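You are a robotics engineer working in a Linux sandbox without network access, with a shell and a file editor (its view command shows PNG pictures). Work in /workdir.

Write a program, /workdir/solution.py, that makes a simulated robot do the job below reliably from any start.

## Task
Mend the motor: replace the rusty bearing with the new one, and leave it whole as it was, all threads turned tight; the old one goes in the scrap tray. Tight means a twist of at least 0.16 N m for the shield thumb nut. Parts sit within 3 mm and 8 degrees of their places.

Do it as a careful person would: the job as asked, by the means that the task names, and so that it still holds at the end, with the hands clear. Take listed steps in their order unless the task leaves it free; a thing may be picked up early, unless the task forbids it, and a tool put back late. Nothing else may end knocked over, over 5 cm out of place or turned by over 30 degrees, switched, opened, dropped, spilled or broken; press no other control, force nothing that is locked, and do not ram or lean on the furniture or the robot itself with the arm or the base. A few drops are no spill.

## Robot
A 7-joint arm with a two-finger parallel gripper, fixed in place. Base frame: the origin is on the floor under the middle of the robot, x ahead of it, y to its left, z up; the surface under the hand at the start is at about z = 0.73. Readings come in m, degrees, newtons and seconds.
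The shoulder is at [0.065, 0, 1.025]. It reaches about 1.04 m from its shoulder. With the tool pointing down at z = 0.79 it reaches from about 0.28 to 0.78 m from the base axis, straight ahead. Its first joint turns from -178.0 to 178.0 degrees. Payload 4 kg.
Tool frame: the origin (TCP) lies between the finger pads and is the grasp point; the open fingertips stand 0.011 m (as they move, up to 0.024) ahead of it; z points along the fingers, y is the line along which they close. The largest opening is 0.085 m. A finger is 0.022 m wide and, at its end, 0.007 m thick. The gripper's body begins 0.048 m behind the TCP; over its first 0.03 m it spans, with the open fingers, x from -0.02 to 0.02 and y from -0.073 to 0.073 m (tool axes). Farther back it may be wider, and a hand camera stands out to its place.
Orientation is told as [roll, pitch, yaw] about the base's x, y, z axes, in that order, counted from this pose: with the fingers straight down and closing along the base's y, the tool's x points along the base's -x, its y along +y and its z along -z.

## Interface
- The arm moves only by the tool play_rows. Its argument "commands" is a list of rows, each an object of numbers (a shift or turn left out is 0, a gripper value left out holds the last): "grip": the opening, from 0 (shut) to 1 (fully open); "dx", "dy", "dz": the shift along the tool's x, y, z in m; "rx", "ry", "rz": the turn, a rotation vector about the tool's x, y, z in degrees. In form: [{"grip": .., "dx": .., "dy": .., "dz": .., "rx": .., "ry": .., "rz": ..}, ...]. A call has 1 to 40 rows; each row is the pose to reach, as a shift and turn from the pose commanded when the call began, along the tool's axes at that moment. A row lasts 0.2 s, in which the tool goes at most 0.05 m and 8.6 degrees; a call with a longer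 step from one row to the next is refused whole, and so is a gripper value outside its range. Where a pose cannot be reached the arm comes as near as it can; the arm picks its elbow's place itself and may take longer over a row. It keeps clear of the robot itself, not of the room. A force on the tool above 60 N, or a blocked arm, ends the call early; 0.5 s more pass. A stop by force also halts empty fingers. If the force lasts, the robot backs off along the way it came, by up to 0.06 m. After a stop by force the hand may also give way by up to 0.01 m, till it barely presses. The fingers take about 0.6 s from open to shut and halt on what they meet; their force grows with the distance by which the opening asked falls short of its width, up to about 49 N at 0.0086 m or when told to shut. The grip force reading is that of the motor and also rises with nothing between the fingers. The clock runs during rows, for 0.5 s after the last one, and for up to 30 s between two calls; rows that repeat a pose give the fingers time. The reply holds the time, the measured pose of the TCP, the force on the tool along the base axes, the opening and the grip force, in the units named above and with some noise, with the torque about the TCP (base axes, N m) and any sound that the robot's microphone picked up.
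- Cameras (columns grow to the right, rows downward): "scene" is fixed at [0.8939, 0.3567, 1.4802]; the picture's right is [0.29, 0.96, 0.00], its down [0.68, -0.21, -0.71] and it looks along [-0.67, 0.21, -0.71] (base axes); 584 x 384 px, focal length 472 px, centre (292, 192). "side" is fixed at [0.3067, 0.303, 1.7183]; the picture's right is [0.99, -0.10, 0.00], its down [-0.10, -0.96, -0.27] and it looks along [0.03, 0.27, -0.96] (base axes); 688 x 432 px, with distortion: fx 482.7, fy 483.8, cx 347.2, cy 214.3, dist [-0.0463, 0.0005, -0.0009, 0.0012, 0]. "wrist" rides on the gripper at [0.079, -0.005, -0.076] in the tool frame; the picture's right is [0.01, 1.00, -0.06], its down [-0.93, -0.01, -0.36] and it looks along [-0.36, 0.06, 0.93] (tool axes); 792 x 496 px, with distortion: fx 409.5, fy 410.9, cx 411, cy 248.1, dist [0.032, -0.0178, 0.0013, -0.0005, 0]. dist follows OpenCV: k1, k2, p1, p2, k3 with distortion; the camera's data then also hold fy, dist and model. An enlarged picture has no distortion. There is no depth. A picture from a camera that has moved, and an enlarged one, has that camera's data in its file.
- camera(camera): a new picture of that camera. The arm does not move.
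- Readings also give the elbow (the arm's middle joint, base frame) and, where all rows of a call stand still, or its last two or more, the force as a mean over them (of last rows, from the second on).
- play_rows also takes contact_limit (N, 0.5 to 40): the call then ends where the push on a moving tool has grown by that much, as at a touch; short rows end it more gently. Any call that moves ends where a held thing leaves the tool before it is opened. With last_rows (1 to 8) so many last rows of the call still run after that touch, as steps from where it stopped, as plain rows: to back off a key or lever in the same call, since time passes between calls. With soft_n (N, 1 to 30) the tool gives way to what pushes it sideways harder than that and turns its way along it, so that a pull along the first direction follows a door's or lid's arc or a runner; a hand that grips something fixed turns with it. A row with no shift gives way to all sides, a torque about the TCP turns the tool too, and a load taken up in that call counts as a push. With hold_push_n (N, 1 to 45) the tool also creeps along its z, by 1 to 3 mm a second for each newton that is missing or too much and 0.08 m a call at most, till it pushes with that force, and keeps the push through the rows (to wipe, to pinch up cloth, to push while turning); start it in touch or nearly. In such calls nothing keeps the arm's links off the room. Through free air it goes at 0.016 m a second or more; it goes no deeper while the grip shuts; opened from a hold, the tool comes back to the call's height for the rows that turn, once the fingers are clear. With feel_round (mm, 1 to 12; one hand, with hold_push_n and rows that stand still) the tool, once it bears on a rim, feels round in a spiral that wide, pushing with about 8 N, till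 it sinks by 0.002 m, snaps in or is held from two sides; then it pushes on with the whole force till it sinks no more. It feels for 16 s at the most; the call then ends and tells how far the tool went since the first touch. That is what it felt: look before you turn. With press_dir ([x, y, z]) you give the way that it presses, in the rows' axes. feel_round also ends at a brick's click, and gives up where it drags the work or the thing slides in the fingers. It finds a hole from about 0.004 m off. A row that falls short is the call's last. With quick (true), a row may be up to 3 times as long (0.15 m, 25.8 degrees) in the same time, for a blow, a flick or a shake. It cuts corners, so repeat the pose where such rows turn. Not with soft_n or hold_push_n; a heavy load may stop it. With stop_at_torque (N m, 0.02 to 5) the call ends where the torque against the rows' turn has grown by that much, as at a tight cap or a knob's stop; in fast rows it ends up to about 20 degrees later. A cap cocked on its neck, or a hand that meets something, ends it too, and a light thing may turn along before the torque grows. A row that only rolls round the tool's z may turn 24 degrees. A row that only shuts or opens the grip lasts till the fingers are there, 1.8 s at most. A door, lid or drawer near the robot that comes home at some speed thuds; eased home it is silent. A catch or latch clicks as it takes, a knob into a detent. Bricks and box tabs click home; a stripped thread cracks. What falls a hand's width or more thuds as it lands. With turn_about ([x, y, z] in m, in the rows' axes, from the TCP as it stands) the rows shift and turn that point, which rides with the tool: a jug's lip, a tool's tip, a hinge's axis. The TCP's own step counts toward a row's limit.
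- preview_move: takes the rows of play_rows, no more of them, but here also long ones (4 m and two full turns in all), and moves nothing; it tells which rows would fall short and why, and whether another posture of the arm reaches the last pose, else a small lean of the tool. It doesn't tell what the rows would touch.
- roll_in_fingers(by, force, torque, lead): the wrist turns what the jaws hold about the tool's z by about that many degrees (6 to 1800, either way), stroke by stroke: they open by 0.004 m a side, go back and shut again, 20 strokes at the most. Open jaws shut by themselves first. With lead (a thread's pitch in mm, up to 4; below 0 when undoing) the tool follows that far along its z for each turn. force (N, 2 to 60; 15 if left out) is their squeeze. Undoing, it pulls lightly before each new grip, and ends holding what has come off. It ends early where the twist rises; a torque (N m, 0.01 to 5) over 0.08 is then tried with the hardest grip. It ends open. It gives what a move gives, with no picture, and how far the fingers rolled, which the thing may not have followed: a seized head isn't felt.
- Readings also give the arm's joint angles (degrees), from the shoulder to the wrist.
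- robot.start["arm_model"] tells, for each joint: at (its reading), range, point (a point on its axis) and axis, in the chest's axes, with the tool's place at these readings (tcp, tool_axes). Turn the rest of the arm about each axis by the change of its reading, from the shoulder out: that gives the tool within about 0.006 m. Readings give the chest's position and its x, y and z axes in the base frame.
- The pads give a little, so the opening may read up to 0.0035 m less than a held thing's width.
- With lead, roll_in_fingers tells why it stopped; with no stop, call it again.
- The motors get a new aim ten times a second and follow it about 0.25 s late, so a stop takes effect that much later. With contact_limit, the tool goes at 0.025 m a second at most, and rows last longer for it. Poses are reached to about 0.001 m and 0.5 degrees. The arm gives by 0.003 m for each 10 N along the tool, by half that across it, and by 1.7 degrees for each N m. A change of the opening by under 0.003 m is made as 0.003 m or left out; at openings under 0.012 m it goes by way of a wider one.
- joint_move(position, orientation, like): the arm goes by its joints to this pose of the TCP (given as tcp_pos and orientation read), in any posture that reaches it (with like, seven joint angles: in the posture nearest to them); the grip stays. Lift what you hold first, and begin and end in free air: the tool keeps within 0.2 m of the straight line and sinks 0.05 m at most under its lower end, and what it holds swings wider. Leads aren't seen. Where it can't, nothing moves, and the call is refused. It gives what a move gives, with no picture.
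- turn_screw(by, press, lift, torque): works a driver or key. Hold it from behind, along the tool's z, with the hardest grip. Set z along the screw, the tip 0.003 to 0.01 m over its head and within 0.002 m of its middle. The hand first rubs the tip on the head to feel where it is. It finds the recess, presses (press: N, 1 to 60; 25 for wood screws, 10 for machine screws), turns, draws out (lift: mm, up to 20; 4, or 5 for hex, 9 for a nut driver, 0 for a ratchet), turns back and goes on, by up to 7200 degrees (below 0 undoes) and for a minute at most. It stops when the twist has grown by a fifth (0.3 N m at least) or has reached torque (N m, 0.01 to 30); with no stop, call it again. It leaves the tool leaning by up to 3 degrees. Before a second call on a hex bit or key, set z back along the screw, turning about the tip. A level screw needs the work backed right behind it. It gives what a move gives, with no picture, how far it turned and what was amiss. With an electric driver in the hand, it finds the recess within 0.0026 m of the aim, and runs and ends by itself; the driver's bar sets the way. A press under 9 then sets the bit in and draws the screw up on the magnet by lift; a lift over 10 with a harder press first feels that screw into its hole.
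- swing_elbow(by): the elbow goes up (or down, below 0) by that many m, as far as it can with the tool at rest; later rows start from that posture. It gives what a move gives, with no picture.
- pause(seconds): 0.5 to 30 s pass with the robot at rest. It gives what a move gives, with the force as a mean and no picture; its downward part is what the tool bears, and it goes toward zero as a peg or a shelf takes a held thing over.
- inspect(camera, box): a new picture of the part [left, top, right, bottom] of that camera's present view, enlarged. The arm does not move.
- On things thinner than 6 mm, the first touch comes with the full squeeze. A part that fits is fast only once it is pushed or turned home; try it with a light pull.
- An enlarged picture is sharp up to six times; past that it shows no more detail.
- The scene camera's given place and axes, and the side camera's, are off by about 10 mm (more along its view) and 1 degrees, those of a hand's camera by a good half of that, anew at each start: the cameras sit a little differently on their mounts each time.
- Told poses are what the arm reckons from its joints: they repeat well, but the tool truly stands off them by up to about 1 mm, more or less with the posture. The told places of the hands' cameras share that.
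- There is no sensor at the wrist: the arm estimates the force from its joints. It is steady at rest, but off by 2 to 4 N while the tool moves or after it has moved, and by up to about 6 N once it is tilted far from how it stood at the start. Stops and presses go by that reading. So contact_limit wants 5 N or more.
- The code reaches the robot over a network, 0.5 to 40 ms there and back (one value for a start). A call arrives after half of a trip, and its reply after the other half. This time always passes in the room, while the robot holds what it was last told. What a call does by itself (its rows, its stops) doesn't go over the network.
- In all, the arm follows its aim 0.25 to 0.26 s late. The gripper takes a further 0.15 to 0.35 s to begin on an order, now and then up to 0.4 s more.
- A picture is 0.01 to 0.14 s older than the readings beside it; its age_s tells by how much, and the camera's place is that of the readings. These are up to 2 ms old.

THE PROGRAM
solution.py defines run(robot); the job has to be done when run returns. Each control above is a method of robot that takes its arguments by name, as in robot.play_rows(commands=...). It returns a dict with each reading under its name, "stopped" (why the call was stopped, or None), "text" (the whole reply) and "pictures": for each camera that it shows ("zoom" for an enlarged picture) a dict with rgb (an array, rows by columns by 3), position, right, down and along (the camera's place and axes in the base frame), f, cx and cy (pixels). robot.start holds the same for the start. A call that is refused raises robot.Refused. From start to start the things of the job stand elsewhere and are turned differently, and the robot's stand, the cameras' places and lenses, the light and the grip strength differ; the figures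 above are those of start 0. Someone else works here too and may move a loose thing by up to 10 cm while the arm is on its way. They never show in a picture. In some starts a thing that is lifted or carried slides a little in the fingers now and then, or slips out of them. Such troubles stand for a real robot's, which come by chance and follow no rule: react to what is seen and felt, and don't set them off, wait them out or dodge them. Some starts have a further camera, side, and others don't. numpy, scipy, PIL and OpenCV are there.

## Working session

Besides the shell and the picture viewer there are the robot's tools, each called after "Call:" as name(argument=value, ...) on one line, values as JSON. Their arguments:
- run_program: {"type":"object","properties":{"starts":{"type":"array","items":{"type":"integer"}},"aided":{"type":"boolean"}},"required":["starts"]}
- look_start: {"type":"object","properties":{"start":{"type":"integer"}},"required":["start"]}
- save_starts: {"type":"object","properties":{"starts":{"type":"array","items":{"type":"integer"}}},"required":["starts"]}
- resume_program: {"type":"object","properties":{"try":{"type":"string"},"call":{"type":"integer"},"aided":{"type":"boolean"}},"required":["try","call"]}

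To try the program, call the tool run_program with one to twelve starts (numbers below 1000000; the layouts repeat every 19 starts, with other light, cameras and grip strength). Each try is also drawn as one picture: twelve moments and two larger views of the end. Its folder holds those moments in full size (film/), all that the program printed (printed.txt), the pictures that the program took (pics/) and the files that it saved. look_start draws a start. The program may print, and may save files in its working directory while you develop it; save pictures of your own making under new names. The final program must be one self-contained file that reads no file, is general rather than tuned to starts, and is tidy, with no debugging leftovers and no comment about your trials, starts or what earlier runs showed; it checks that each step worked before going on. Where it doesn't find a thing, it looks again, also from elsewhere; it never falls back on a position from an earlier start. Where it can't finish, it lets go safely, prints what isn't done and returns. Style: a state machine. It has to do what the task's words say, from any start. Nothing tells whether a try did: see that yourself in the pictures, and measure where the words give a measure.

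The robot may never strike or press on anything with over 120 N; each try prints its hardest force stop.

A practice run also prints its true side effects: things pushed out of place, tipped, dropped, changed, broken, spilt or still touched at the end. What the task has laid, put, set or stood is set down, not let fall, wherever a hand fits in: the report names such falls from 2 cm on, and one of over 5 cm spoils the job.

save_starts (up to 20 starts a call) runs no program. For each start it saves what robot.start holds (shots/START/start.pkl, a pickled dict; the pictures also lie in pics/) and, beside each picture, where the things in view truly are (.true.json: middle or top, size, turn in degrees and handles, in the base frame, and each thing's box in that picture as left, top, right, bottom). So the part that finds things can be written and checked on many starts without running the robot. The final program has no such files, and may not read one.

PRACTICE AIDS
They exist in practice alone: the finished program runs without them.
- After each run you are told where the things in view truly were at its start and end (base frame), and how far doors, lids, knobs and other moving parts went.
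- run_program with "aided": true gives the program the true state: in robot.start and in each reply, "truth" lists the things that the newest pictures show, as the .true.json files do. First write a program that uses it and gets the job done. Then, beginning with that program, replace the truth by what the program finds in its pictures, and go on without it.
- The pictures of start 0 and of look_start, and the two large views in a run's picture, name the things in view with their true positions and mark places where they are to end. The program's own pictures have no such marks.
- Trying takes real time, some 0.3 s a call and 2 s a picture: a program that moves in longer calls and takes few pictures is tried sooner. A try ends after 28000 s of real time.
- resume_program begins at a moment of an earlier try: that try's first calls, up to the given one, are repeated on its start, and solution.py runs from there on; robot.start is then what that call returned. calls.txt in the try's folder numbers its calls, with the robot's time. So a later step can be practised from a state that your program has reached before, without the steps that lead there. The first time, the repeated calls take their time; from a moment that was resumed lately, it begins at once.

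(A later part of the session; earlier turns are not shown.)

```bash
cd /workdir && sed -n 441,900p src/c_job.py
```

```text
    def hand_room(self, part, at, axes):
        """The least gap between other things and the hand at this pose, opened for the part."""
        half, lowest = self.opening(part.shape) / 2, min(at[..., 2].min() - 0.024 - self.floor, 0.01)
        things = [thing for thing in self.obstacles(part) if thing[2] > lowest]
        pieces = [(0, half + 0.005, 0.01, 0.012), (0, half + 0.02, -0.024, 0.016),
                  (0, 0.055, -0.053, 0.02), (0.079, 0.025, -0.073, 0.025),
                  (0, 0, -0.12, 0.04), (0, 0, -0.2, 0.05), (0, 0, -0.3, 0.06)]
        balls = [(at + axes @ [x, side, z], girth) for x, y, z, girth in pieces for side in {-y, y}]
        return np.min([np.maximum(apart(ball, foot) - radius, ball[..., 2] - self.floor - height) - girth
                       for ball, girth in balls for foot, radius, height in things], axis=0)

    def room_at(self, points):
        """How far the points lie inside the bare part of the bench."""
        index = np.clip(np.round((points - self.cells[0, 0]) / CELL), 0, len(self.room) - 1).astype(int)
        return self.room[index[..., 1], index[..., 0]]

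    def spot_costs(self, part, axes):
        """How ill each cell suits for setting the part down with the hand in these axes."""
        radius, along = part.shape.radius * self.mm, axes[:, 2]
        at = self.cells + part.shape.tips * self.mm * UP - 0.023 * along
        gaps = [apart(self.cells, foot) - r - radius for foot, r, _ in self.obstacles(part)]
        gaps += [self.room - max(radius / 2, 0.02), self.room_at(at - 0.1 * along) + 0.05,
                 self.hand_room(part, at, axes)]
        cost = (apart(self.cells, self.motor.at) + 0.5 * apart(self.cells, SHOULDER)
                - 50 * np.minimum(np.min(gaps, axis=0), 0.018))
        wrist = (at - HAND_LENGTH * along - SHOULDER)[..., :2]
        span = np.linalg.norm(wrist, axis=-1)
        handy = (span > 0.33 + 0.1 * math.hypot(*along[:2])) & (abs(wrist @ along[:2]) < 0.35 * span)
        return np.where(handy & in_reach(self.cells + 0.14 * UP, along), cost, np.inf)

    def cheapest(self, costs):
        return self.cells[np.unravel_index(costs.argmin(), costs.shape)]

    def free_spot(self, part):
        """The bare place nearest to motor and robot that has room for the part and the hand."""
        return self.cheapest(self.spot_costs(part, fingers_down(self.motor.yaw)))

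    def roomiest(self, part, ways):
        """The first key of ways whose hand pose has enough room, or else the most."""
        def merit(way):
            at, axes = ways[way]
            if abs(wrap(heading_of(axes) - azimuth(at))) > 165:
                return -math.inf
            room = min(self.hand_room(part, at, axes), 0.015)
            for side in (-1, 1):
                finger = at + axes @ [0, side * (self.opening(part.shape) / 2 + 0.005), 0.023]
                if finger[2] < self.floor - 3 * MM:
                    room = min(room, -self.room_at(finger) - 0.012)
            return room - 0.05 * abs(axes[2, 1]) - 0.006 * list(ways).index(way) / len(ways)

        return max(ways, key=merit)

    def grip_pose(self, part, heading, pitch):
        """The hand's pose for gripping a part, whichever way up it lies."""
        shape, axis = part.shape, part.pose.axes()[:, 2]
        lean = math.hypot(*axis[:2])
        if part.pose.upright():
            tips = part.pose.point([0, 0, shape.tips + 9 * lean])
        else:
            drop = abs(axis[2]) * shape.height / 2 + lean * shape.radius - shape.tips
            tips = part.pose.point([0, 0, shape.height / 2]) + at_height(axis * shape.height / 3, -drop) * self.mm
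        axes = hand_axes(tips + 0.07 * UP, heading, pitch)
        return tips - axes[:, 2] * fingertip(shape.waist * self.mm) + 0.011 * abs(axes[2, 0]) * UP, axes

    def best_grip(self, part):
        """The heading and pitch at which a part on the bench is gripped best."""
        shape, axis = part.shape, part.pose.axes()[:, 2]
        if math.hypot(*axis[:2]) * shape.radius > 7:
            headings = math.degrees(math.atan2(axis[1], axis[0])) + np.array([0, -16, 16, 180])
        elif shape.period:
            headings = self.motor.yaw + wrap(part.pose.yaw - part.twist - self.motor.yaw, shape.period) + TURNS
        else:
            headings = self.motor.yaw + 70 * max(self.setbacks[State.FETCH, part] - 1, 0) + TURNS
        pitches = (0,) if axis[2] > 0.3 else (-20, -10, 0)
        return self.roomiest(part, {(heading, pitch): self.grip_pose(part, heading, pitch)
                                    for heading in headings for pitch in pitches})

    # ------------------------------------------------------------ looking

    def likely_places(self):
        """Where the fixed cameras show a fan or are aimed, then places all round the robot."""
        level = BENCH_Z + FAN.seat * MM
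        views = [View(self.robot.camera(camera=name)["pictures"][name])
                 for name in ("side", "scene") if name in self.robot.start["pictures"]]
        aims = [Pose(view.onto_level(view.at + view.axes[:, 2], level)) for view in views]
        fans = [recognise(view, FAN, aim, 0.4, sizes=(0.94, 1, 1.06), size=0.05)
                for view, aim in zip(views, aims)]
        places = [at_height(pose.at, level) for pose in fans + aims if pose]
        places += [at_height(SHOULDER, level) + spin(azimuth(self.arm.at) + side) @ [0.5, 0, 0]
                   for side in (0, 30, -30, 60, -60)]
        return [place for place in places if 0.3 < apart(place, SHOULDER) < 0.75]

    def lookouts(self, last):
        """Places to look for a thing: where it was last, round that, then round the motor."""
        places = [] if last is None else [at_height(last.at, self.floor)]
        places += [places[0] + spin(a) @ [0.09, 0, 0] for a in range(0, 360, 90) if last]
        places += [self.motor.point([x, y, 0]) for x, y in
                   ((330, -90), (330, 90), (0, 110), (-260, 90), (-260, -90), (0, -110))]
        for index, place in enumerate(places):
            if 0.3 < apart(place, SHOULDER) < 0.88:
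                self.hover(place, 0.28 if index else 0.22)
                yield self.arm.view(), place

    def locate_motor(self):
        shape = self.motor_shape()
        edges = joined(shape.face, shape.detail)
        for heading in (0, 0, 60, -60):
            self.hover(self.motor.at, turned=heading)
            view = self.arm.view()
            pose = recognise(view, shape, self.motor, 0.12)
            if pose:
                pose = fit([self.arm.close_up(view, edges, pose)], edges, pose, 1.5 * MM, yaw=3)
                shifted, self.motor = apart(pose.at, self.motor.at), pose
                if shifted < 0.01:
                    return
        raise Setback("the motor is not to be seen")

    def locate_tray(self):
        for view, place in self.lookouts(self.tray):
            tray = find_tray(view, place + TRAY_RIM * UP)
            if tray:
                self.tray = tray
                return view
        raise Setback("the tray is not to be seen")

    def check_scrapped(self):
        view = self.locate_tray()
        guess = Pose(at_height(self.tray.at, self.floor + TRAY_FLOOR), 0, self.motor.size)
        if not recognise(view, BEARING, guess, 0.04, z=0.01):
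            raise Setback("the old bearing does not show in the tray")
        self.old.place, self.old.astray = Place.TRAY, False

    def taken(self, view, part):
        """The circles of the bench that other things fill, as the camera sees them."""
        tops = [(p.pose.point([0, 0, p.shape.height / 2]), p.shape.radius) for p in (*self.stack, self.old)
                if p is not part and p.pose and p.place in (Place.BENCH, Place.TRAY) and not p.astray]
        tops += [(self.motor.point([x, 0, z]), r) for x, z, r in
                 ((0, 10, 50), (0, 60, 45), (0, 120, 20), (STUD_X, 70, 16), (-STUD_X, 70, 16))]
        return [(view.onto_level(top, self.floor + 0.01), r * self.mm) for top, r in tops]

    def spot_on_bench(self, view, part, place, radius, mistaken=()):
        """The pose of a part that stands upright within radius of the place, or None."""
        guess = Pose(at_height(place, self.floor), part.pose.yaw if part.pose else 0, self.motor.size)
        return recognise(view, part.shape, guess, radius, [*self.taken(view, part), *mistaken],
                         z=0.005, tilt=0.1 * part.astray)

    def sightings(self, view, part, place, mistaken):
        """Tries in turn whether a part stands on the bench, lies on the motor or has fallen over."""
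        shape, motor = part.shape, self.motor
        yield self.spot_on_bench(view, part, place, 0.16, mistaken)
        on_top = replace(motor, at=motor.point([0, 0, NUT.seat]))
        if shape.barrels:
            alike = [self.seat(nut) for nut in self.nuts if nut.place is Place.MOTOR or shape is CAP]
            alike = [(pose.at, 0.015) for pose in (motor, *alike)]
            if part.astray and self.fan.place is not Place.MOTOR:
                yield recognise(view, shape, on_top, 0.07, mistaken + alike, z=0.01)
            yield self.spot_fallen(view, part, place, mistaken)
        else:
            if part.astray:
                yield recognise_askew(view, shape, on_top, 0.07, mistaken)
            yield recognise_askew(view, shape, replace(motor, at=place), 0.16, mistaken)

    def spot_fallen(self, view, part, place, mistaken):
        """Enlarges the small lumps round a place; the pose of the one most like the part, or None."""
        lumps = find_lumps(view, place + 0.01 * UP, 0.16, [*self.taken(view, part), *mistaken])
        guesses = [Pose(at - 0.01 * UP, 0, self.motor.size) for at in lumps if self.room_at(at) > -0.07]
        guesses = [guess for guess in guesses if part.colour_fits(view, guess)][:3]
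        matches = [attitude(self.arm.close_up(view, CAP.face, guess), part.shape, guess) for guess in guesses]
        return max([(0.42, None), *matches], key=itemgetter(0))[1]

    def locate(self, part):
        """Looks for a loose part; True once the hand stands close above it."""
        last, mistaken = part.pose, []
        for view, place in self.lookouts(last):
            poses = self.sightings(view, part, place, mistaken)
            pose = next((pose for pose in poses if pose and part.colour_fits(view, pose)), None)
            if pose:
                part.pose = pose
                part.pose = self.examine(part) or last
                if part.pose is not last:
                    return True
                mistaken.append((pose.at, 0.012))
        return False

    def examine(self, part):
        """Goes close above a part and measures its pose; None if it proves not to be there."""
        arm, shape = self.arm, part.shape
        edges, yaw = joined(shape.face, shape.detail), 3 * bool(shape.period)
        guess, (heading, pitch) = part.pose, self.best_grip(part)
        if shape.barrels:
            foot = guess.point([0, 0, shape.height / 2]) - shape.height / 2 * self.mm * UP
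            guess = replace(guess, at=foot, tilt=(0, 0))
        if self.hand_room(part, *self.grip_pose(part, heading, pitch)) < -0.012:
            return None
        near = guess.point([0, 0, shape.height]) + 0.055 * UP
        while self.hand_room(part, near, hand_axes(near, heading)) < 3 * MM:
            near = near + 0.01 * UP
        self.hover(at_height(near, self.floor), turned=heading - self.motor.yaw)
        arm.glide(near, hand_axes(near, heading), contact_limit=2 * TOUCH)
        view = arm.view()
        pose = recognise(view, shape, guess, 0.02, z=0.01, tilt=0.1 * part.astray)
        view = arm.close_up(view, edges, pose or guess)
        if shape.barrels:
            support, fallen = attitude(view, shape, pose or guess)
            if support < 0.5 or not part.colour_fits(view, fallen):
                return None
            if not fallen.upright():
                return fit([view], outline_from(view, shape, fallen), fallen, MM, z=0.01, tilt=0.05)
        if not pose or not part.colour_fits(view, pose):
            return None
        pose = fit([view], edges, pose, MM, z=0.01, yaw=yaw, tilt=0.1 * part.astray)
        if abs(pose.at[2] - self.floor) < 4 * MM and math.hypot(*pose.tilt) * shape.radius < 4:
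            top = pose.point([0, 0, shape.height])
            shift = view.onto_level(top, top[2] + self.floor - pose.at[2]) - top
            pose = fit([view], edges, replace(pose, at=pose.at + shift), MM, yaw=yaw)
        return pose

    def held_pose(self):
        axes = self.arm.axes @ self.hold.axes
        tilt = np.cross(UP, axes[:, 2])
        level = turn(-tilt) @ axes
        return Pose(self.arm.at + self.arm.axes @ self.hold.foot,
                    math.degrees(math.atan2(level[1, 0], level[0, 0])), self.motor.size, tuple(tilt[:2]))

    def measure_hold(self):
        """Compares the held part with how it looked before, and follows any slide in the fingers."""
        arm, hold, shape = self.arm, self.hold, self.part.shape
        edges = joined(shape.face, shape.detail)
        pose = self.held_pose()
        view = arm.close_up(arm.view(), edges, pose)
        pose = fit([view], edges, pose, 2.5 * MM, xy=0.003, z=0.003, yaw=3 * bool(shape.period), tilt=0.1)
        seen = ((pose.at - arm.at) @ arm.axes, arm.axes.T @ pose.axes())
        if view.support(edges, pose) < 0.5:
            hold.true = False
            return False
        if not hold.seen:
            hold.seen, hold.true = seen, abs(seen[0][0] - hold.foot[0]) < 2.5 * MM
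        shift, tipped = seen[0] - hold.seen[0], seen[1] @ hold.seen[1].T
        slide = max(np.linalg.norm(shift), 0.04 * Rotation.from_matrix(tipped).magnitude())
        if slide > MM:
            self.hold = Hold(hold.foot + shift, tipped @ hold.axes, seen, hold.true and slide < 4 * MM)
        return slide > MM

    # ------------------------------------------------------------ handling

    def clear_height(self):
        """The TCP's height at which fingers and load pass over the motor."""
        hanging = max(0.024, self.hold.foot[2] if self.hold else 0)
        return self.floor + MOTOR_HEIGHT * self.mm + 0.025 + hanging

    def travel(self, at, axes):
        """Goes to a pose over everything that stands on the bench."""
        arm, clear = self.arm, self.clear_height()
        if apart(arm.aim, at) > 0.02:
            arm.rise(clear)
            if at[2] < clear - MM:
                over = at_height(at, clear)
                arm.glide(over, axes if in_reach(over, axes[:, 2]) else hand_axes(over, heading_of(axes)))
        arm.glide(at, axes)

    def hover(self, place, height=0.0, turned=0.0):
        """Points the hand at a place on the bench from at least that height."""
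        height = max(height, self.clear_height() - self.floor)
        axes = hand_axes(place, self.motor.yaw + turned, standoff=1.05 * height)
        self.travel(place + axes[:, 2] * height / axes[2, 2], axes)

    def grasp(self, part, heading, pitch):
        arm, (at, axes) = self.arm, self.grip_pose(part, heading, pitch)
        if abs(wrap(heading - heading_of(arm.axes))) > 25:
            arm.rise(self.clear_height())
            self.travel(at + 0.05 * UP, axes)
        arm.glide(at_height(at, arm.aim[2]), axes)
        if arm.feel(at - arm.aim) and arm.at[2] > at[2] + (7 if part.astray else 2) * MM:
            raise Setback("the fingers met something on their way down")
        arm.grip(0)
        foot, held = (part.pose.at - arm.at) @ arm.axes, axes.T @ part.pose.axes()
        squared = turn(np.cross(held[:, 2], held[:, 2] * [1, 0, 1]))  # by the pads, as they close
        self.hold = Hold(foot * [1, 0, 1], squared @ held)
        self.check_grip()

    def is_gripped(self):
        return -4 * MM < self.arm.width - self.part.shape.waist * self.mm < 3 * MM

    def check_grip(self):
        if not self.is_gripped():
            raise Setback("it is not in the fingers")

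    def hand_for(self, pose, heading):
        """The tool's pose that puts the held part at the pose; its heading counts only where the part's does not."""
        axes = pose.axes() @ self.hold.axes.T
        if self.part.astray or not self.part.shape.period:
            axes = spin(heading - heading_of(axes)) @ axes
        top = pose.at - axes @ self.hold.foot + 0.03 * UP
        if not in_reach(top, axes[:, 2]):
            axes = hand_axes(top, heading_of(axes))
        return pose.at - axes @ self.hold.foot, axes

    def bring_over(self, pose, heading, gap):
        """Carries the held part to gap above the pose; gives the TCP's place for the pose itself."""
        for _ in range(3):
            at, axes = self.hand_for(pose, heading)
            self.travel(at + gap * UP, axes)
            self.check_grip()
            if not self.measure_hold():
                break
        return at

    def set_down(self, pose, heading):
        """Lowers the held part till it stands, and lets go; False if it meets something else."""
        high = self.arm.touch_down(self.bring_over(pose, heading, 0.06)[2])
        self.check_grip()
        if not -0.014 < high < (0.007 if self.hold.true else 0.015):
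            return False
        self.part.pose, self.part.place, self.part.astray, self.hold = pose, Place.BENCH, False, None
        self.arm.grip(self.opening(self.part.shape))
        return True

    def slide(self, z):
        """Works the gripped part along the shaft till the TCP is at z; False if it sticks.

        A bearing is twisted to and fro on the way, which takes most of the friction away.
        """
        arm, stalls = self.arm, 0
        way = math.copysign(1, z - arm.at[2])
        while way * (z - arm.at[2]) > 0 and stalls < 5:
            before = arm.at[2]
            lead = way * (8 + 3 * stalls) * MM + before - arm.aim[2]
            if self.part.shape is BEARING:
                arm.twirl([(lead * (i + 1) / 8, 20 * n, None) for i, n in enumerate((1, 2, 1, 0, -1, -2, -1, 0))])
            else:
                arm.shift(lead * UP, 5 * MM)
            self.check_grip()
            stalls = stalls + 1 if way * (arm.at[2] - before) < MM else 0
        if abs(arm.at[2] - arm.aim[2]) > 2 * MM:
            arm.relax()
        return stalls < 5

    def feel_for(self, part):
        """Sets the fingertips on a mounted part; tells how far its top is above where it belongs."""
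        arm, shape, seat = self.arm, part.shape, self.seat(part)
        width = shape.straddle * self.mm
        at = seat.point([0, 0, shape.height]) + fingertip(width) * UP
        above = max(arm.aim[2] + (shape.height - shape.tips) * self.mm, at[2]) + 0.008
        arm.rise(above)
        arm.grip(width)
        self.travel(at_height(at, above), hand_axes(at, self.motor.yaw))
        high = arm.touch_down(at[2])
        if high < -3 * MM:
            self.lose(part)
            raise Setback("it is not on the motor")
        part.pose = replace(seat, at=seat.at + high * UP)
        return high

    @staticmethod
    def offsets():
        yield np.zeros(3)
        for radius, count in ((0.8 * MM, 6), (1.7 * MM, 10)):
            for index in range(count):
                yield spin(360 * index / count) @ [radius, 0, 0]

    # ------------------------------------------------------------ the nuts

    def strokes(self, count, way, firm=False):
        """Turns the nut between the open fingers: way is 1 for on, -1 for off.

        Unless it is firm, the grip is so light that it slips once the nut is tight.
        """
        opened = NUT.waist * self.mm + 8 * MM
        squeeze = 0 if firm else NUT.waist * self.mm - 3 * MM
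        parts = np.linspace(0, 1, 6)
        there = [(-way * PITCH * STROKE / 360 * f, way * STROKE * f) for f in parts]
        stroke = [(*step, squeeze) for step in there] + [(*step, opened) for step in there[::-1]]
        for done in range(0, count, 3):
            self.arm.twirl(stroke * min(3, count - done))

    def reach_for_nut(self, nut, tips, heading):
        arm = self.arm
        at = self.motor.point([nut.x, 0, tips]) + fingertip(NUT.waist * self.mm) * UP
        arm.rise(at[2] + 0.025)
        arm.grip(self.opening(NUT))
        self.travel(at + 0.025 * UP, hand_axes(at, heading))
        if arm.feel(at - arm.aim):
            raise Setback("the fingers met something on their way down")

    def unscrew(self, nut):
        arm = self.arm
        self.reach_for_nut(nut, 71, self.motor.yaw - STROKE / 2)
        for count in (18, 2, 2, 6, 12):
            self.strokes(2, -1, firm=True)
            self.strokes(count, -1)
            arm.grip(0)
            arm.twirl([(PITCH * f / 3, -STROKE * f, None) for f in np.linspace(0.2, 1, 5)])
            self.check_grip()
            start = arm.at[2]
            arm.shift(3 * MM * UP, MM)
            if arm.at[2] - start > 1.8 * MM:
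                self.hold = Hold((3.2 * self.mm + fingertip(arm.width)) * UP, arm.aim_axes.T)
                self.measure_hold()
                return arm.shift(0.012 * UP, 4 * MM)
            arm.shift(-(3 * MM + PITCH / 3) * UP)
            arm.grip(self.opening(NUT))
            arm.twirl([(0, STROKE * f, None) for f in np.linspace(0.2, 1, 5)])
        raise Setback("it does not come off")

    def screw_on(self, nut):
        """Runs the nut down till it stands about a turn above its seat."""
        for _ in range(4):
            turns = self.feel_for(nut) / PITCH
            if turns < 2.2:
                return
            self.reach_for_nut(nut, 71, self.motor.yaw + STROKE / 2)
            self.strokes(int((turns - 1.2) * 360 / STROKE), 1)
        raise Setback("it does not run down its thread")

    def tighten(self, nut):
        """Turns the nut on till the wrist has felt the tightening torque twice at the same place."""
        felt = False
        for force in [20] * 8 + [35] * 4:
            self.reach_for_nut(nut, 69, self.motor.yaw + STROKE / 2)
            reply = self.robot.roll_in_fingers(by=STROKE - 10, force=force, torque=TIGHTENING, lead=PITCH / MM)
            felt_before, felt = felt, "torque asked" in self.arm.read(reply)
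            self.arm.lose_aim()
            if felt_before and felt and abs(reply["fingers rolled"]) < 30:
                return
        raise Setback("it does not come tight")


def run(robot):
    Repair(robot).run()
```

```bash
cd /workdir && cat src/b_arm.py
```

```text
# ---------------------------------------------------------------- the arm

SHOULDER = np.array([0.06, 0.0, 1.025])
WRIST_REACH, HAND_LENGTH = 0.728, 0.31
ZERO_ORIENTATION = np.diag([-1.0, 1.0, -1.0])
FULL_OPENING = 0.085
TOUCH = 7.0  # N


class Setback(Exception):
    """A step did not work out."""


def azimuth(point):
    return math.degrees(math.atan2(point[1] - SHOULDER[1], point[0] - SHOULDER[0]))


def fingertip(width):
    """How far the fingertips stand ahead of the TCP at this opening."""
    return math.sqrt(0.055 ** 2 - (width / 2 - 0.0072) ** 2) - 0.031


def in_reach(at, direction=-UP):
    return np.linalg.norm(at - HAND_LENGTH * direction - SHOULDER, axis=-1) < WRIST_REACH


def heading_of(axes):
    return math.degrees(math.atan2(axes[1, 0], axes[0, 0]))


def fingers_down(heading, pitch=0.0):
    """Tool axes with the camera standing out toward the heading; a pitch swings the fingers that way."""
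    return spin(heading) @ np.diag([1.0, -1.0, -1.0]) @ turn([0, math.radians(pitch), 0])


def hand_axes(at, heading, pitch=0.0, standoff=0.0):
    """Tool axes that point down at a place, leaning outward as far as the arm's reach demands."""
    hinge = spin(azimuth(at)) @ [0, -1, 0]
    for lean in np.radians(range(60)):
        axes = turn(hinge * lean) @ fingers_down(heading, pitch)
        if in_reach(at - standoff * axes[:, 2], axes[:, 2]):
            return axes
    raise Setback("the place is out of reach")


class Arm:
    """The robot's moves in base axes. It keeps the pose last commanded, from which rows count."""

    def __init__(self, robot):
        self.robot = robot
        self.camera_error, self.snapped = np.zeros(6), False
        self.read(robot.start)
        self.lose_aim()

    def read(self, reply):
        self.at = np.array(reply["tcp_pos"])
        orientation = Rotation.from_euler("xyz", reply["orientation"], degrees=True)
        self.axes = orientation.as_matrix() @ ZERO_ORIENTATION
        self.force = np.array(reply["contact_force"])
        self.width = reply["gripper_width"]
        self.snapped |= "snap" in str(reply.get("heard"))
        self.joints = reply["joint angles"]
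        return reply["stopped"] or ""

    def lose_aim(self):
        """Lets the measured pose stand in for the commanded one till the next glide."""
        self.aim, self.aim_axes, self.aim_known = self.at, self.axes, False

    def play(self, steps, **options):
        """Plays steps of (position, axes, opening or None); True if a touch ended them."""
        rows = []
        for at, axes, width in steps:
            rotation = Rotation.from_matrix(self.aim_axes.T @ axes).as_rotvec(degrees=True)
            values = np.r_[(at - self.aim) @ self.aim_axes, rotation].round(6)
            rows.append(dict(zip(("dx", "dy", "dz", "rx", "ry", "rz"), values.tolist())))
            if width is not None:
                rows[-1]["grip"] = float(min(width / FULL_OPENING, 1))
        reply = self.robot.play_rows(commands=rows, **options)
        stopped = self.read(reply)
        if "as much as was asked" in stopped:
            way = at - self.aim
            self.aim = self.aim + way * ((self.at - self.aim) @ way) / (way @ way)
            self.aim_known = False
            return True
        if stopped or "out of reach" in reply["text"]:
            self.lose_aim()
            raise Setback(stopped or "the move left the arm's reach")
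        self.aim, self.aim_axes = at, axes
        return False

    def glide(self, at, axes, **options):
        """A straight move through free air, rolling the way that the last joint allows."""
        start, ends = self.aim, (self.aim_axes, axes)
        first, last = map(heading_of, ends)
        wound = self.joints[6] + wrap(first - azimuth(start) - self.joints[6])
        roll = wrap(last - azimuth(at)) - wound + wrap(azimuth(at) - azimuth(start))
        lean, final_lean = (Rotation.from_matrix(a @ fingers_down(heading_of(a)).T).as_rotvec() for a in ends)
        tipping = math.degrees(np.linalg.norm(final_lean - lean))
        count = math.ceil(max(np.linalg.norm(at - start) / 0.035, (abs(roll) + tipping) / 8, 1))
        steps = [(start + f * (at - start),
                  turn(lean + f * (final_lean - lean)) @ fingers_down(first + f * roll), None)
                 for f in np.arange(1, count + 1) / count]
        size = math.ceil(count / math.ceil(max(abs(roll) / 100 + tipping / 50, count / 40)))
        for begin in range(0, count, size):
            if self.play(steps[begin:begin + size], **options):
                self.lose_aim()
                raise Setback("the hand met something")
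            self.settle()

    def settle(self):
        """Raises an elbow that has swung aside, and makes the commanded pose exactly known."""
        if abs(self.joints[2]) > 30:
            self.read(self.robot.swing_elbow(by=0.3))
            self.aim_known = False
        if not self.aim_known:
            angles = Rotation.from_matrix(self.aim_axes @ ZERO_ORIENTATION).as_euler("xyz", degrees=True)
            with suppress(self.robot.Refused):
                self.read(self.robot.joint_move(position=self.aim.tolist(),
                                                orientation=angles.tolist(), like=self.joints))
                self.aim_known = True

    def shift(self, by, step=0.03, **options):
        count = int(np.clip(math.ceil(np.linalg.norm(by) / step), 1, 40))
        return self.play([(self.aim + by * i / count, self.aim_axes, None)
                          for i in range(1, count + 1)], **options)

    def twirl(self, steps):
        """Plays steps of (rise, clockwise turn in degrees, opening or None) about the vertical."""
        self.play([(self.aim + rise * UP, spin(-degrees) @ self.aim_axes, width)
                   for rise, degrees, width in steps])

    def feel(self, by, step=0.005):
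        """A straight move that ends at a touch; True if it touched."""
        return self.shift(by, step, contact_limit=TOUCH)

    def touch_down(self, z):
        """Sinks till it touches, expecting that with the TCP at z; tells how much higher it did."""
        drop = self.aim[2] - z - 6 * MM
        if drop > 6 * MM:
            self.feel(-drop * UP)
        if not self.feel((z - 14 * MM - self.aim[2]) * UP, 2 * MM):
            return -math.inf
        return self.at[2] - z

    def rise(self, z):
        """Goes straight up to z, leaning only where the reach has come to its end."""
        level = z
        while level > self.aim[2] and not in_reach(at_height(self.aim, level), self.aim_axes[:, 2]):
            level -= 5 * MM
        if level > self.aim[2] + MM:
            self.shift((level - self.aim[2]) * UP)
        if z > self.aim[2] + MM:
            top = at_height(self.aim, z)
            self.glide(top, hand_axes(top, heading_of(self.aim_axes)))

    def relax(self):
        """Takes back what the arm is pushing or pulling with."""
        with suppress(Setback):
            self.shift(self.at - self.aim, 0.01)

    def press(self, newtons):
        """Presses down that hard, or till something snaps home; tells how far it sank."""
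        idle, start = self.force, self.at[2]
        for _ in range(45):
            load = self.force - idle
            if load[2] > newtons or self.snapped:
                break
            with suppress(Setback):
                self.shift(np.r_[0.1 * MM * load[:2], -3.5 * MM], 2 * MM)
        self.relax()
        return start - self.at[2]

    def grip(self, width):
        self.play([(self.aim, self.aim_axes, width)])

    def view(self):
        """The wrist camera's picture, once the arm has come to rest."""
        self.read(self.robot.pause(seconds=0.5))
        return View(self.robot.camera(camera="wrist")["pictures"]["wrist"], self.camera_error)

    def close_up(self, view, edges, pose):
        """An enlarged picture of the part of the wrist camera's view that holds the outline."""
        pixels = view.project(pose.point(edges[:, :3]))
        low, high = pixels.min(0), pixels.max(0)
        extent = view.size * np.clip(((high - low + 40) / view.size).max(), 0.25, 1)
        if extent[0] > 0.75 * view.size[0]:
            return view
        corner = np.clip((low + high - extent) / 2, 0, view.size - extent)
        box = np.r_[corner, corner + extent].astype(int).tolist()
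        return View(self.robot.inspect(camera="wrist", box=box)["pictures"]["zoom"], self.camera_error)
```

```bash
cd /workdir && ls runs | tail -15 && cat runs/029_start115/printed.txt | tail -30 && grep -v ' \. ' runs/029_start115/log.txt | tail -60 | cut -c1-220
```

```text
028_start101
028_start102
028_start103
028_start104
028_start105
029_start100
029_start102
029_start105
029_start112
029_start113
029_start114
029_start115
029_start116
029_start117
029_start118
PARK, first nut: test drop
PARK, shield: test drop
PARK, shield: the move left the arm's reach
RECOVER, shield: the move left the arm's reach
RECOVER, shield: the move left the arm's reach
RECOVER, shield: the move left the arm's reach
Not done: the new bearing is not in place; the shield is not in place; the first nut is not in place; the second nut is not in place; the fan is not in place; the cap is not in place; the rusty bearing is not in the tray
GIVE_UP, shield: the move left the arm's reach
sim 549.5 real 807 calls 309 pics 66
  90  104.0 p25  STATE take_off fan 126
  94  109.3 p26    locate_motor (82.4,635.6,750.9|14.9|1.0254|0.0,0.0) [('83.0,635.0,815.0', 15.0, 0)]
  99  115.5 p27    measure_hold foot -0.5,0.0,55.8  true True [('81.0,642.0,846.0', 15.0, 0)]
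 108  123.7 p27  STATE park fan 160
 112  128.4 p28    measure_hold foot -0.5,0.0,55.8  true True [('-74.0,503.0,834.0', 15.0, 0)]
 118  136.2 p29  STATE choose fan 177
 118  136.2 p29  STATE survey second nut 177
 127  146.9 p31    survey tray (368.1,617.7,771.9|14.7|1.0000|0.0,0.0) new (238.6,492.2,748.0|0.0|1.0254|0.0,0.0) spots ['-193.7,80.7', '137.1,-44.9', '166.9,-119.1', '-186.3,-94.1', '112.3,-107.6']
 127  146.9 p31  STATE take_off second nut 186
 132  153.0 p33    locate_motor (82.7,635.6,750.9|14.9|1.0254|0.0,0.0) [('83.0,635.0,815.0', 15.0, 0)]
 149  261.3 p35    measure_hold foot 0.0,0.0,27.1  true True [('24.0,620.0,824.0', -38.0, 0), ('143.0,652.0,832.0', 10.0, 0)]
 151  263.6 p35  STATE park second nut 416
 158  270.4 p37    measure_hold foot 0.0,0.0,27.1  true True [('275.0,563.0,819.0', -50.0, 0)]
 164  278.5 p38  STATE choose second nut 438
 164  278.5 p38  STATE survey first nut 438
 173  291.2 p40    survey tray (368.2,617.6,771.9|14.9|1.0000|0.0,0.0) new (238.6,492.2,748.2|0.0|1.0254|0.0,0.0) spots ['-193.8,80.4', '137.1,-44.7', '166.8,-118.8', '-186.5,-94.3', '112.1,-107.3']
 173  291.2 p40  STATE take_off first nut 448
 178  297.0 p42    locate_motor (82.8,635.6,750.9|14.9|1.0254|0.0,0.0) [('83.0,635.0,815.0', 15.0, 0)]
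 195  400.4 p44    measure_hold foot 0.0,0.0,27.2  true True [('24.0,620.0,831.0', -31.0, 0), ('275.0,564.0,760.0', -50.0, 0)]
 197  402.7 p44  STATE park first nut 637
 201  407.8 p44  EXP drop ('first nut', 0) at 12.9,-16.8,185.5
 201  407.8 p44  SETBACK park test drop
 201  407.8 p44  STATE recover first nut 644
 203  409.7 p44  STATE choose first nut 645
 203  409.7 p44  STATE fetch first nut 645
 209  415.7 p45    spot_fallen None [('290.0,595.0,763.0', -165.0, 90), ('275.0,564.0,760.0', -50.0, 0)]
 213  418.6 p47    spot_fallen (287.1,603.1,762.6|0.0|1.0254|87.2,23.5) [('290.0,595.0,763.0', -165.0, 90), ('275.0,564.0,760.0', -50.0, 0)]
 213  418.6 p47    examine rejected (287.1,603.1,762.6|0.0|1.0254|87.2,23.5) [('290.0,595.0,763.0', -165.0, 90), ('275.0,564.0,760.0', -50.0, 0)]
 216  422.5 p48    spot_fallen None [('290.0,595.0,763.0', -165.0, 90), ('275.0,564.0,760.0', -50.0, 0)]
 219  426.0 p49    spot_fallen None [('290.0,595.0,763.0', -165.0, 90), ('275.0,564.0,760.0', -50.0, 0)]
 222  428.9 p50    spot_fallen None [('290.0,595.0,763.0', -165.0, 90), ('275.0,564.0,760.0', -50.0, 0)]
 227  433.7 p53    spot_fallen (275.4,564.9,752.0|0.0|1.0254|0.0,0.0) [('290.0,595.0,763.0', -165.0, 90), ('275.0,564.0,760.0', -50.0, 0)]
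 232  445.3 p55    locate (274.5,564.0,750.9|0.0|1.0254|0.2,-0.1) [('290.0,595.0,763.0', -165.0, 90), ('275.0,564.0,760.0', -50.0, 0)]
 236  453.2 p55  STATE park first nut 688
 241  457.1 p57    measure_hold foot 0.3,-0.0,27.2  true True [('290.0,595.0,763.0', -165.0, 90), ('227.0,627.0,820.0', -80.0, 0)]
 247  465.4 p58  STATE choose first nut 706
 247  465.4 p58  STATE survey shield 706
 256  476.9 p60    survey tray (368.0,617.8,771.9|14.7|1.0000|0.0,0.0) new (238.5,492.1,747.6|0.0|1.0254|0.0,0.0) spots ['-193.8,80.5', '137.0,-44.7', '166.7,-118.9', '-186.6,-94.3', '112.0,-107.4']
 256  476.9 p60  STATE take_off shield 715
 261  481.6 p62    locate_motor (82.7,635.8,750.9|14.9|1.0254|0.0,0.0) [('83.0,635.0,815.0', 15.0, 0)]
 266  489.6 p63    measure_hold foot -0.6,0.0,29.8  true True [('83.0,636.0,819.0', 15.0, 0)]
 276  498.9 p63  STATE park shield 746
 280  505.3 p63  EXP drop ('shield', 0) at -32.2,13.4,188.1
 280  505.3 p63  SETBACK park test drop
 280  505.3 p63  STATE recover shield 754
 282  507.4 p63  STATE choose shield 756
 282  507.4 p63  STATE fetch shield 756
 294  527.8 p66    locate (16.4,672.5,783.4|21.5|1.0254|-22.5,-35.3) [('11.0,676.0,791.0', 29.0, 42)]
 298  533.9 p66  STATE park shield 785
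 301  543.8 p66  SETBACK park the move left the arm's reach
 301  543.8 p66  STATE recover shield 799
 303  545.2 p66  SETBACK recover the move left the arm's reach
 303  545.2 p66  STATE recover shield 801
 305  546.7 p66  SETBACK recover the move left the arm's reach
 305  546.7 p66  STATE recover shield 803
 307  548.1 p66  SETBACK recover the move left the arm's reach
 307  548.1 p66  STATE give_up shield 805
 307  548.1 p66  STATE recover shield 805
 309  549.5 p66  SETBACK recover the move left the arm's reach
 309  549.5 p66  SETBACK give_up the move left the arm's reach
```

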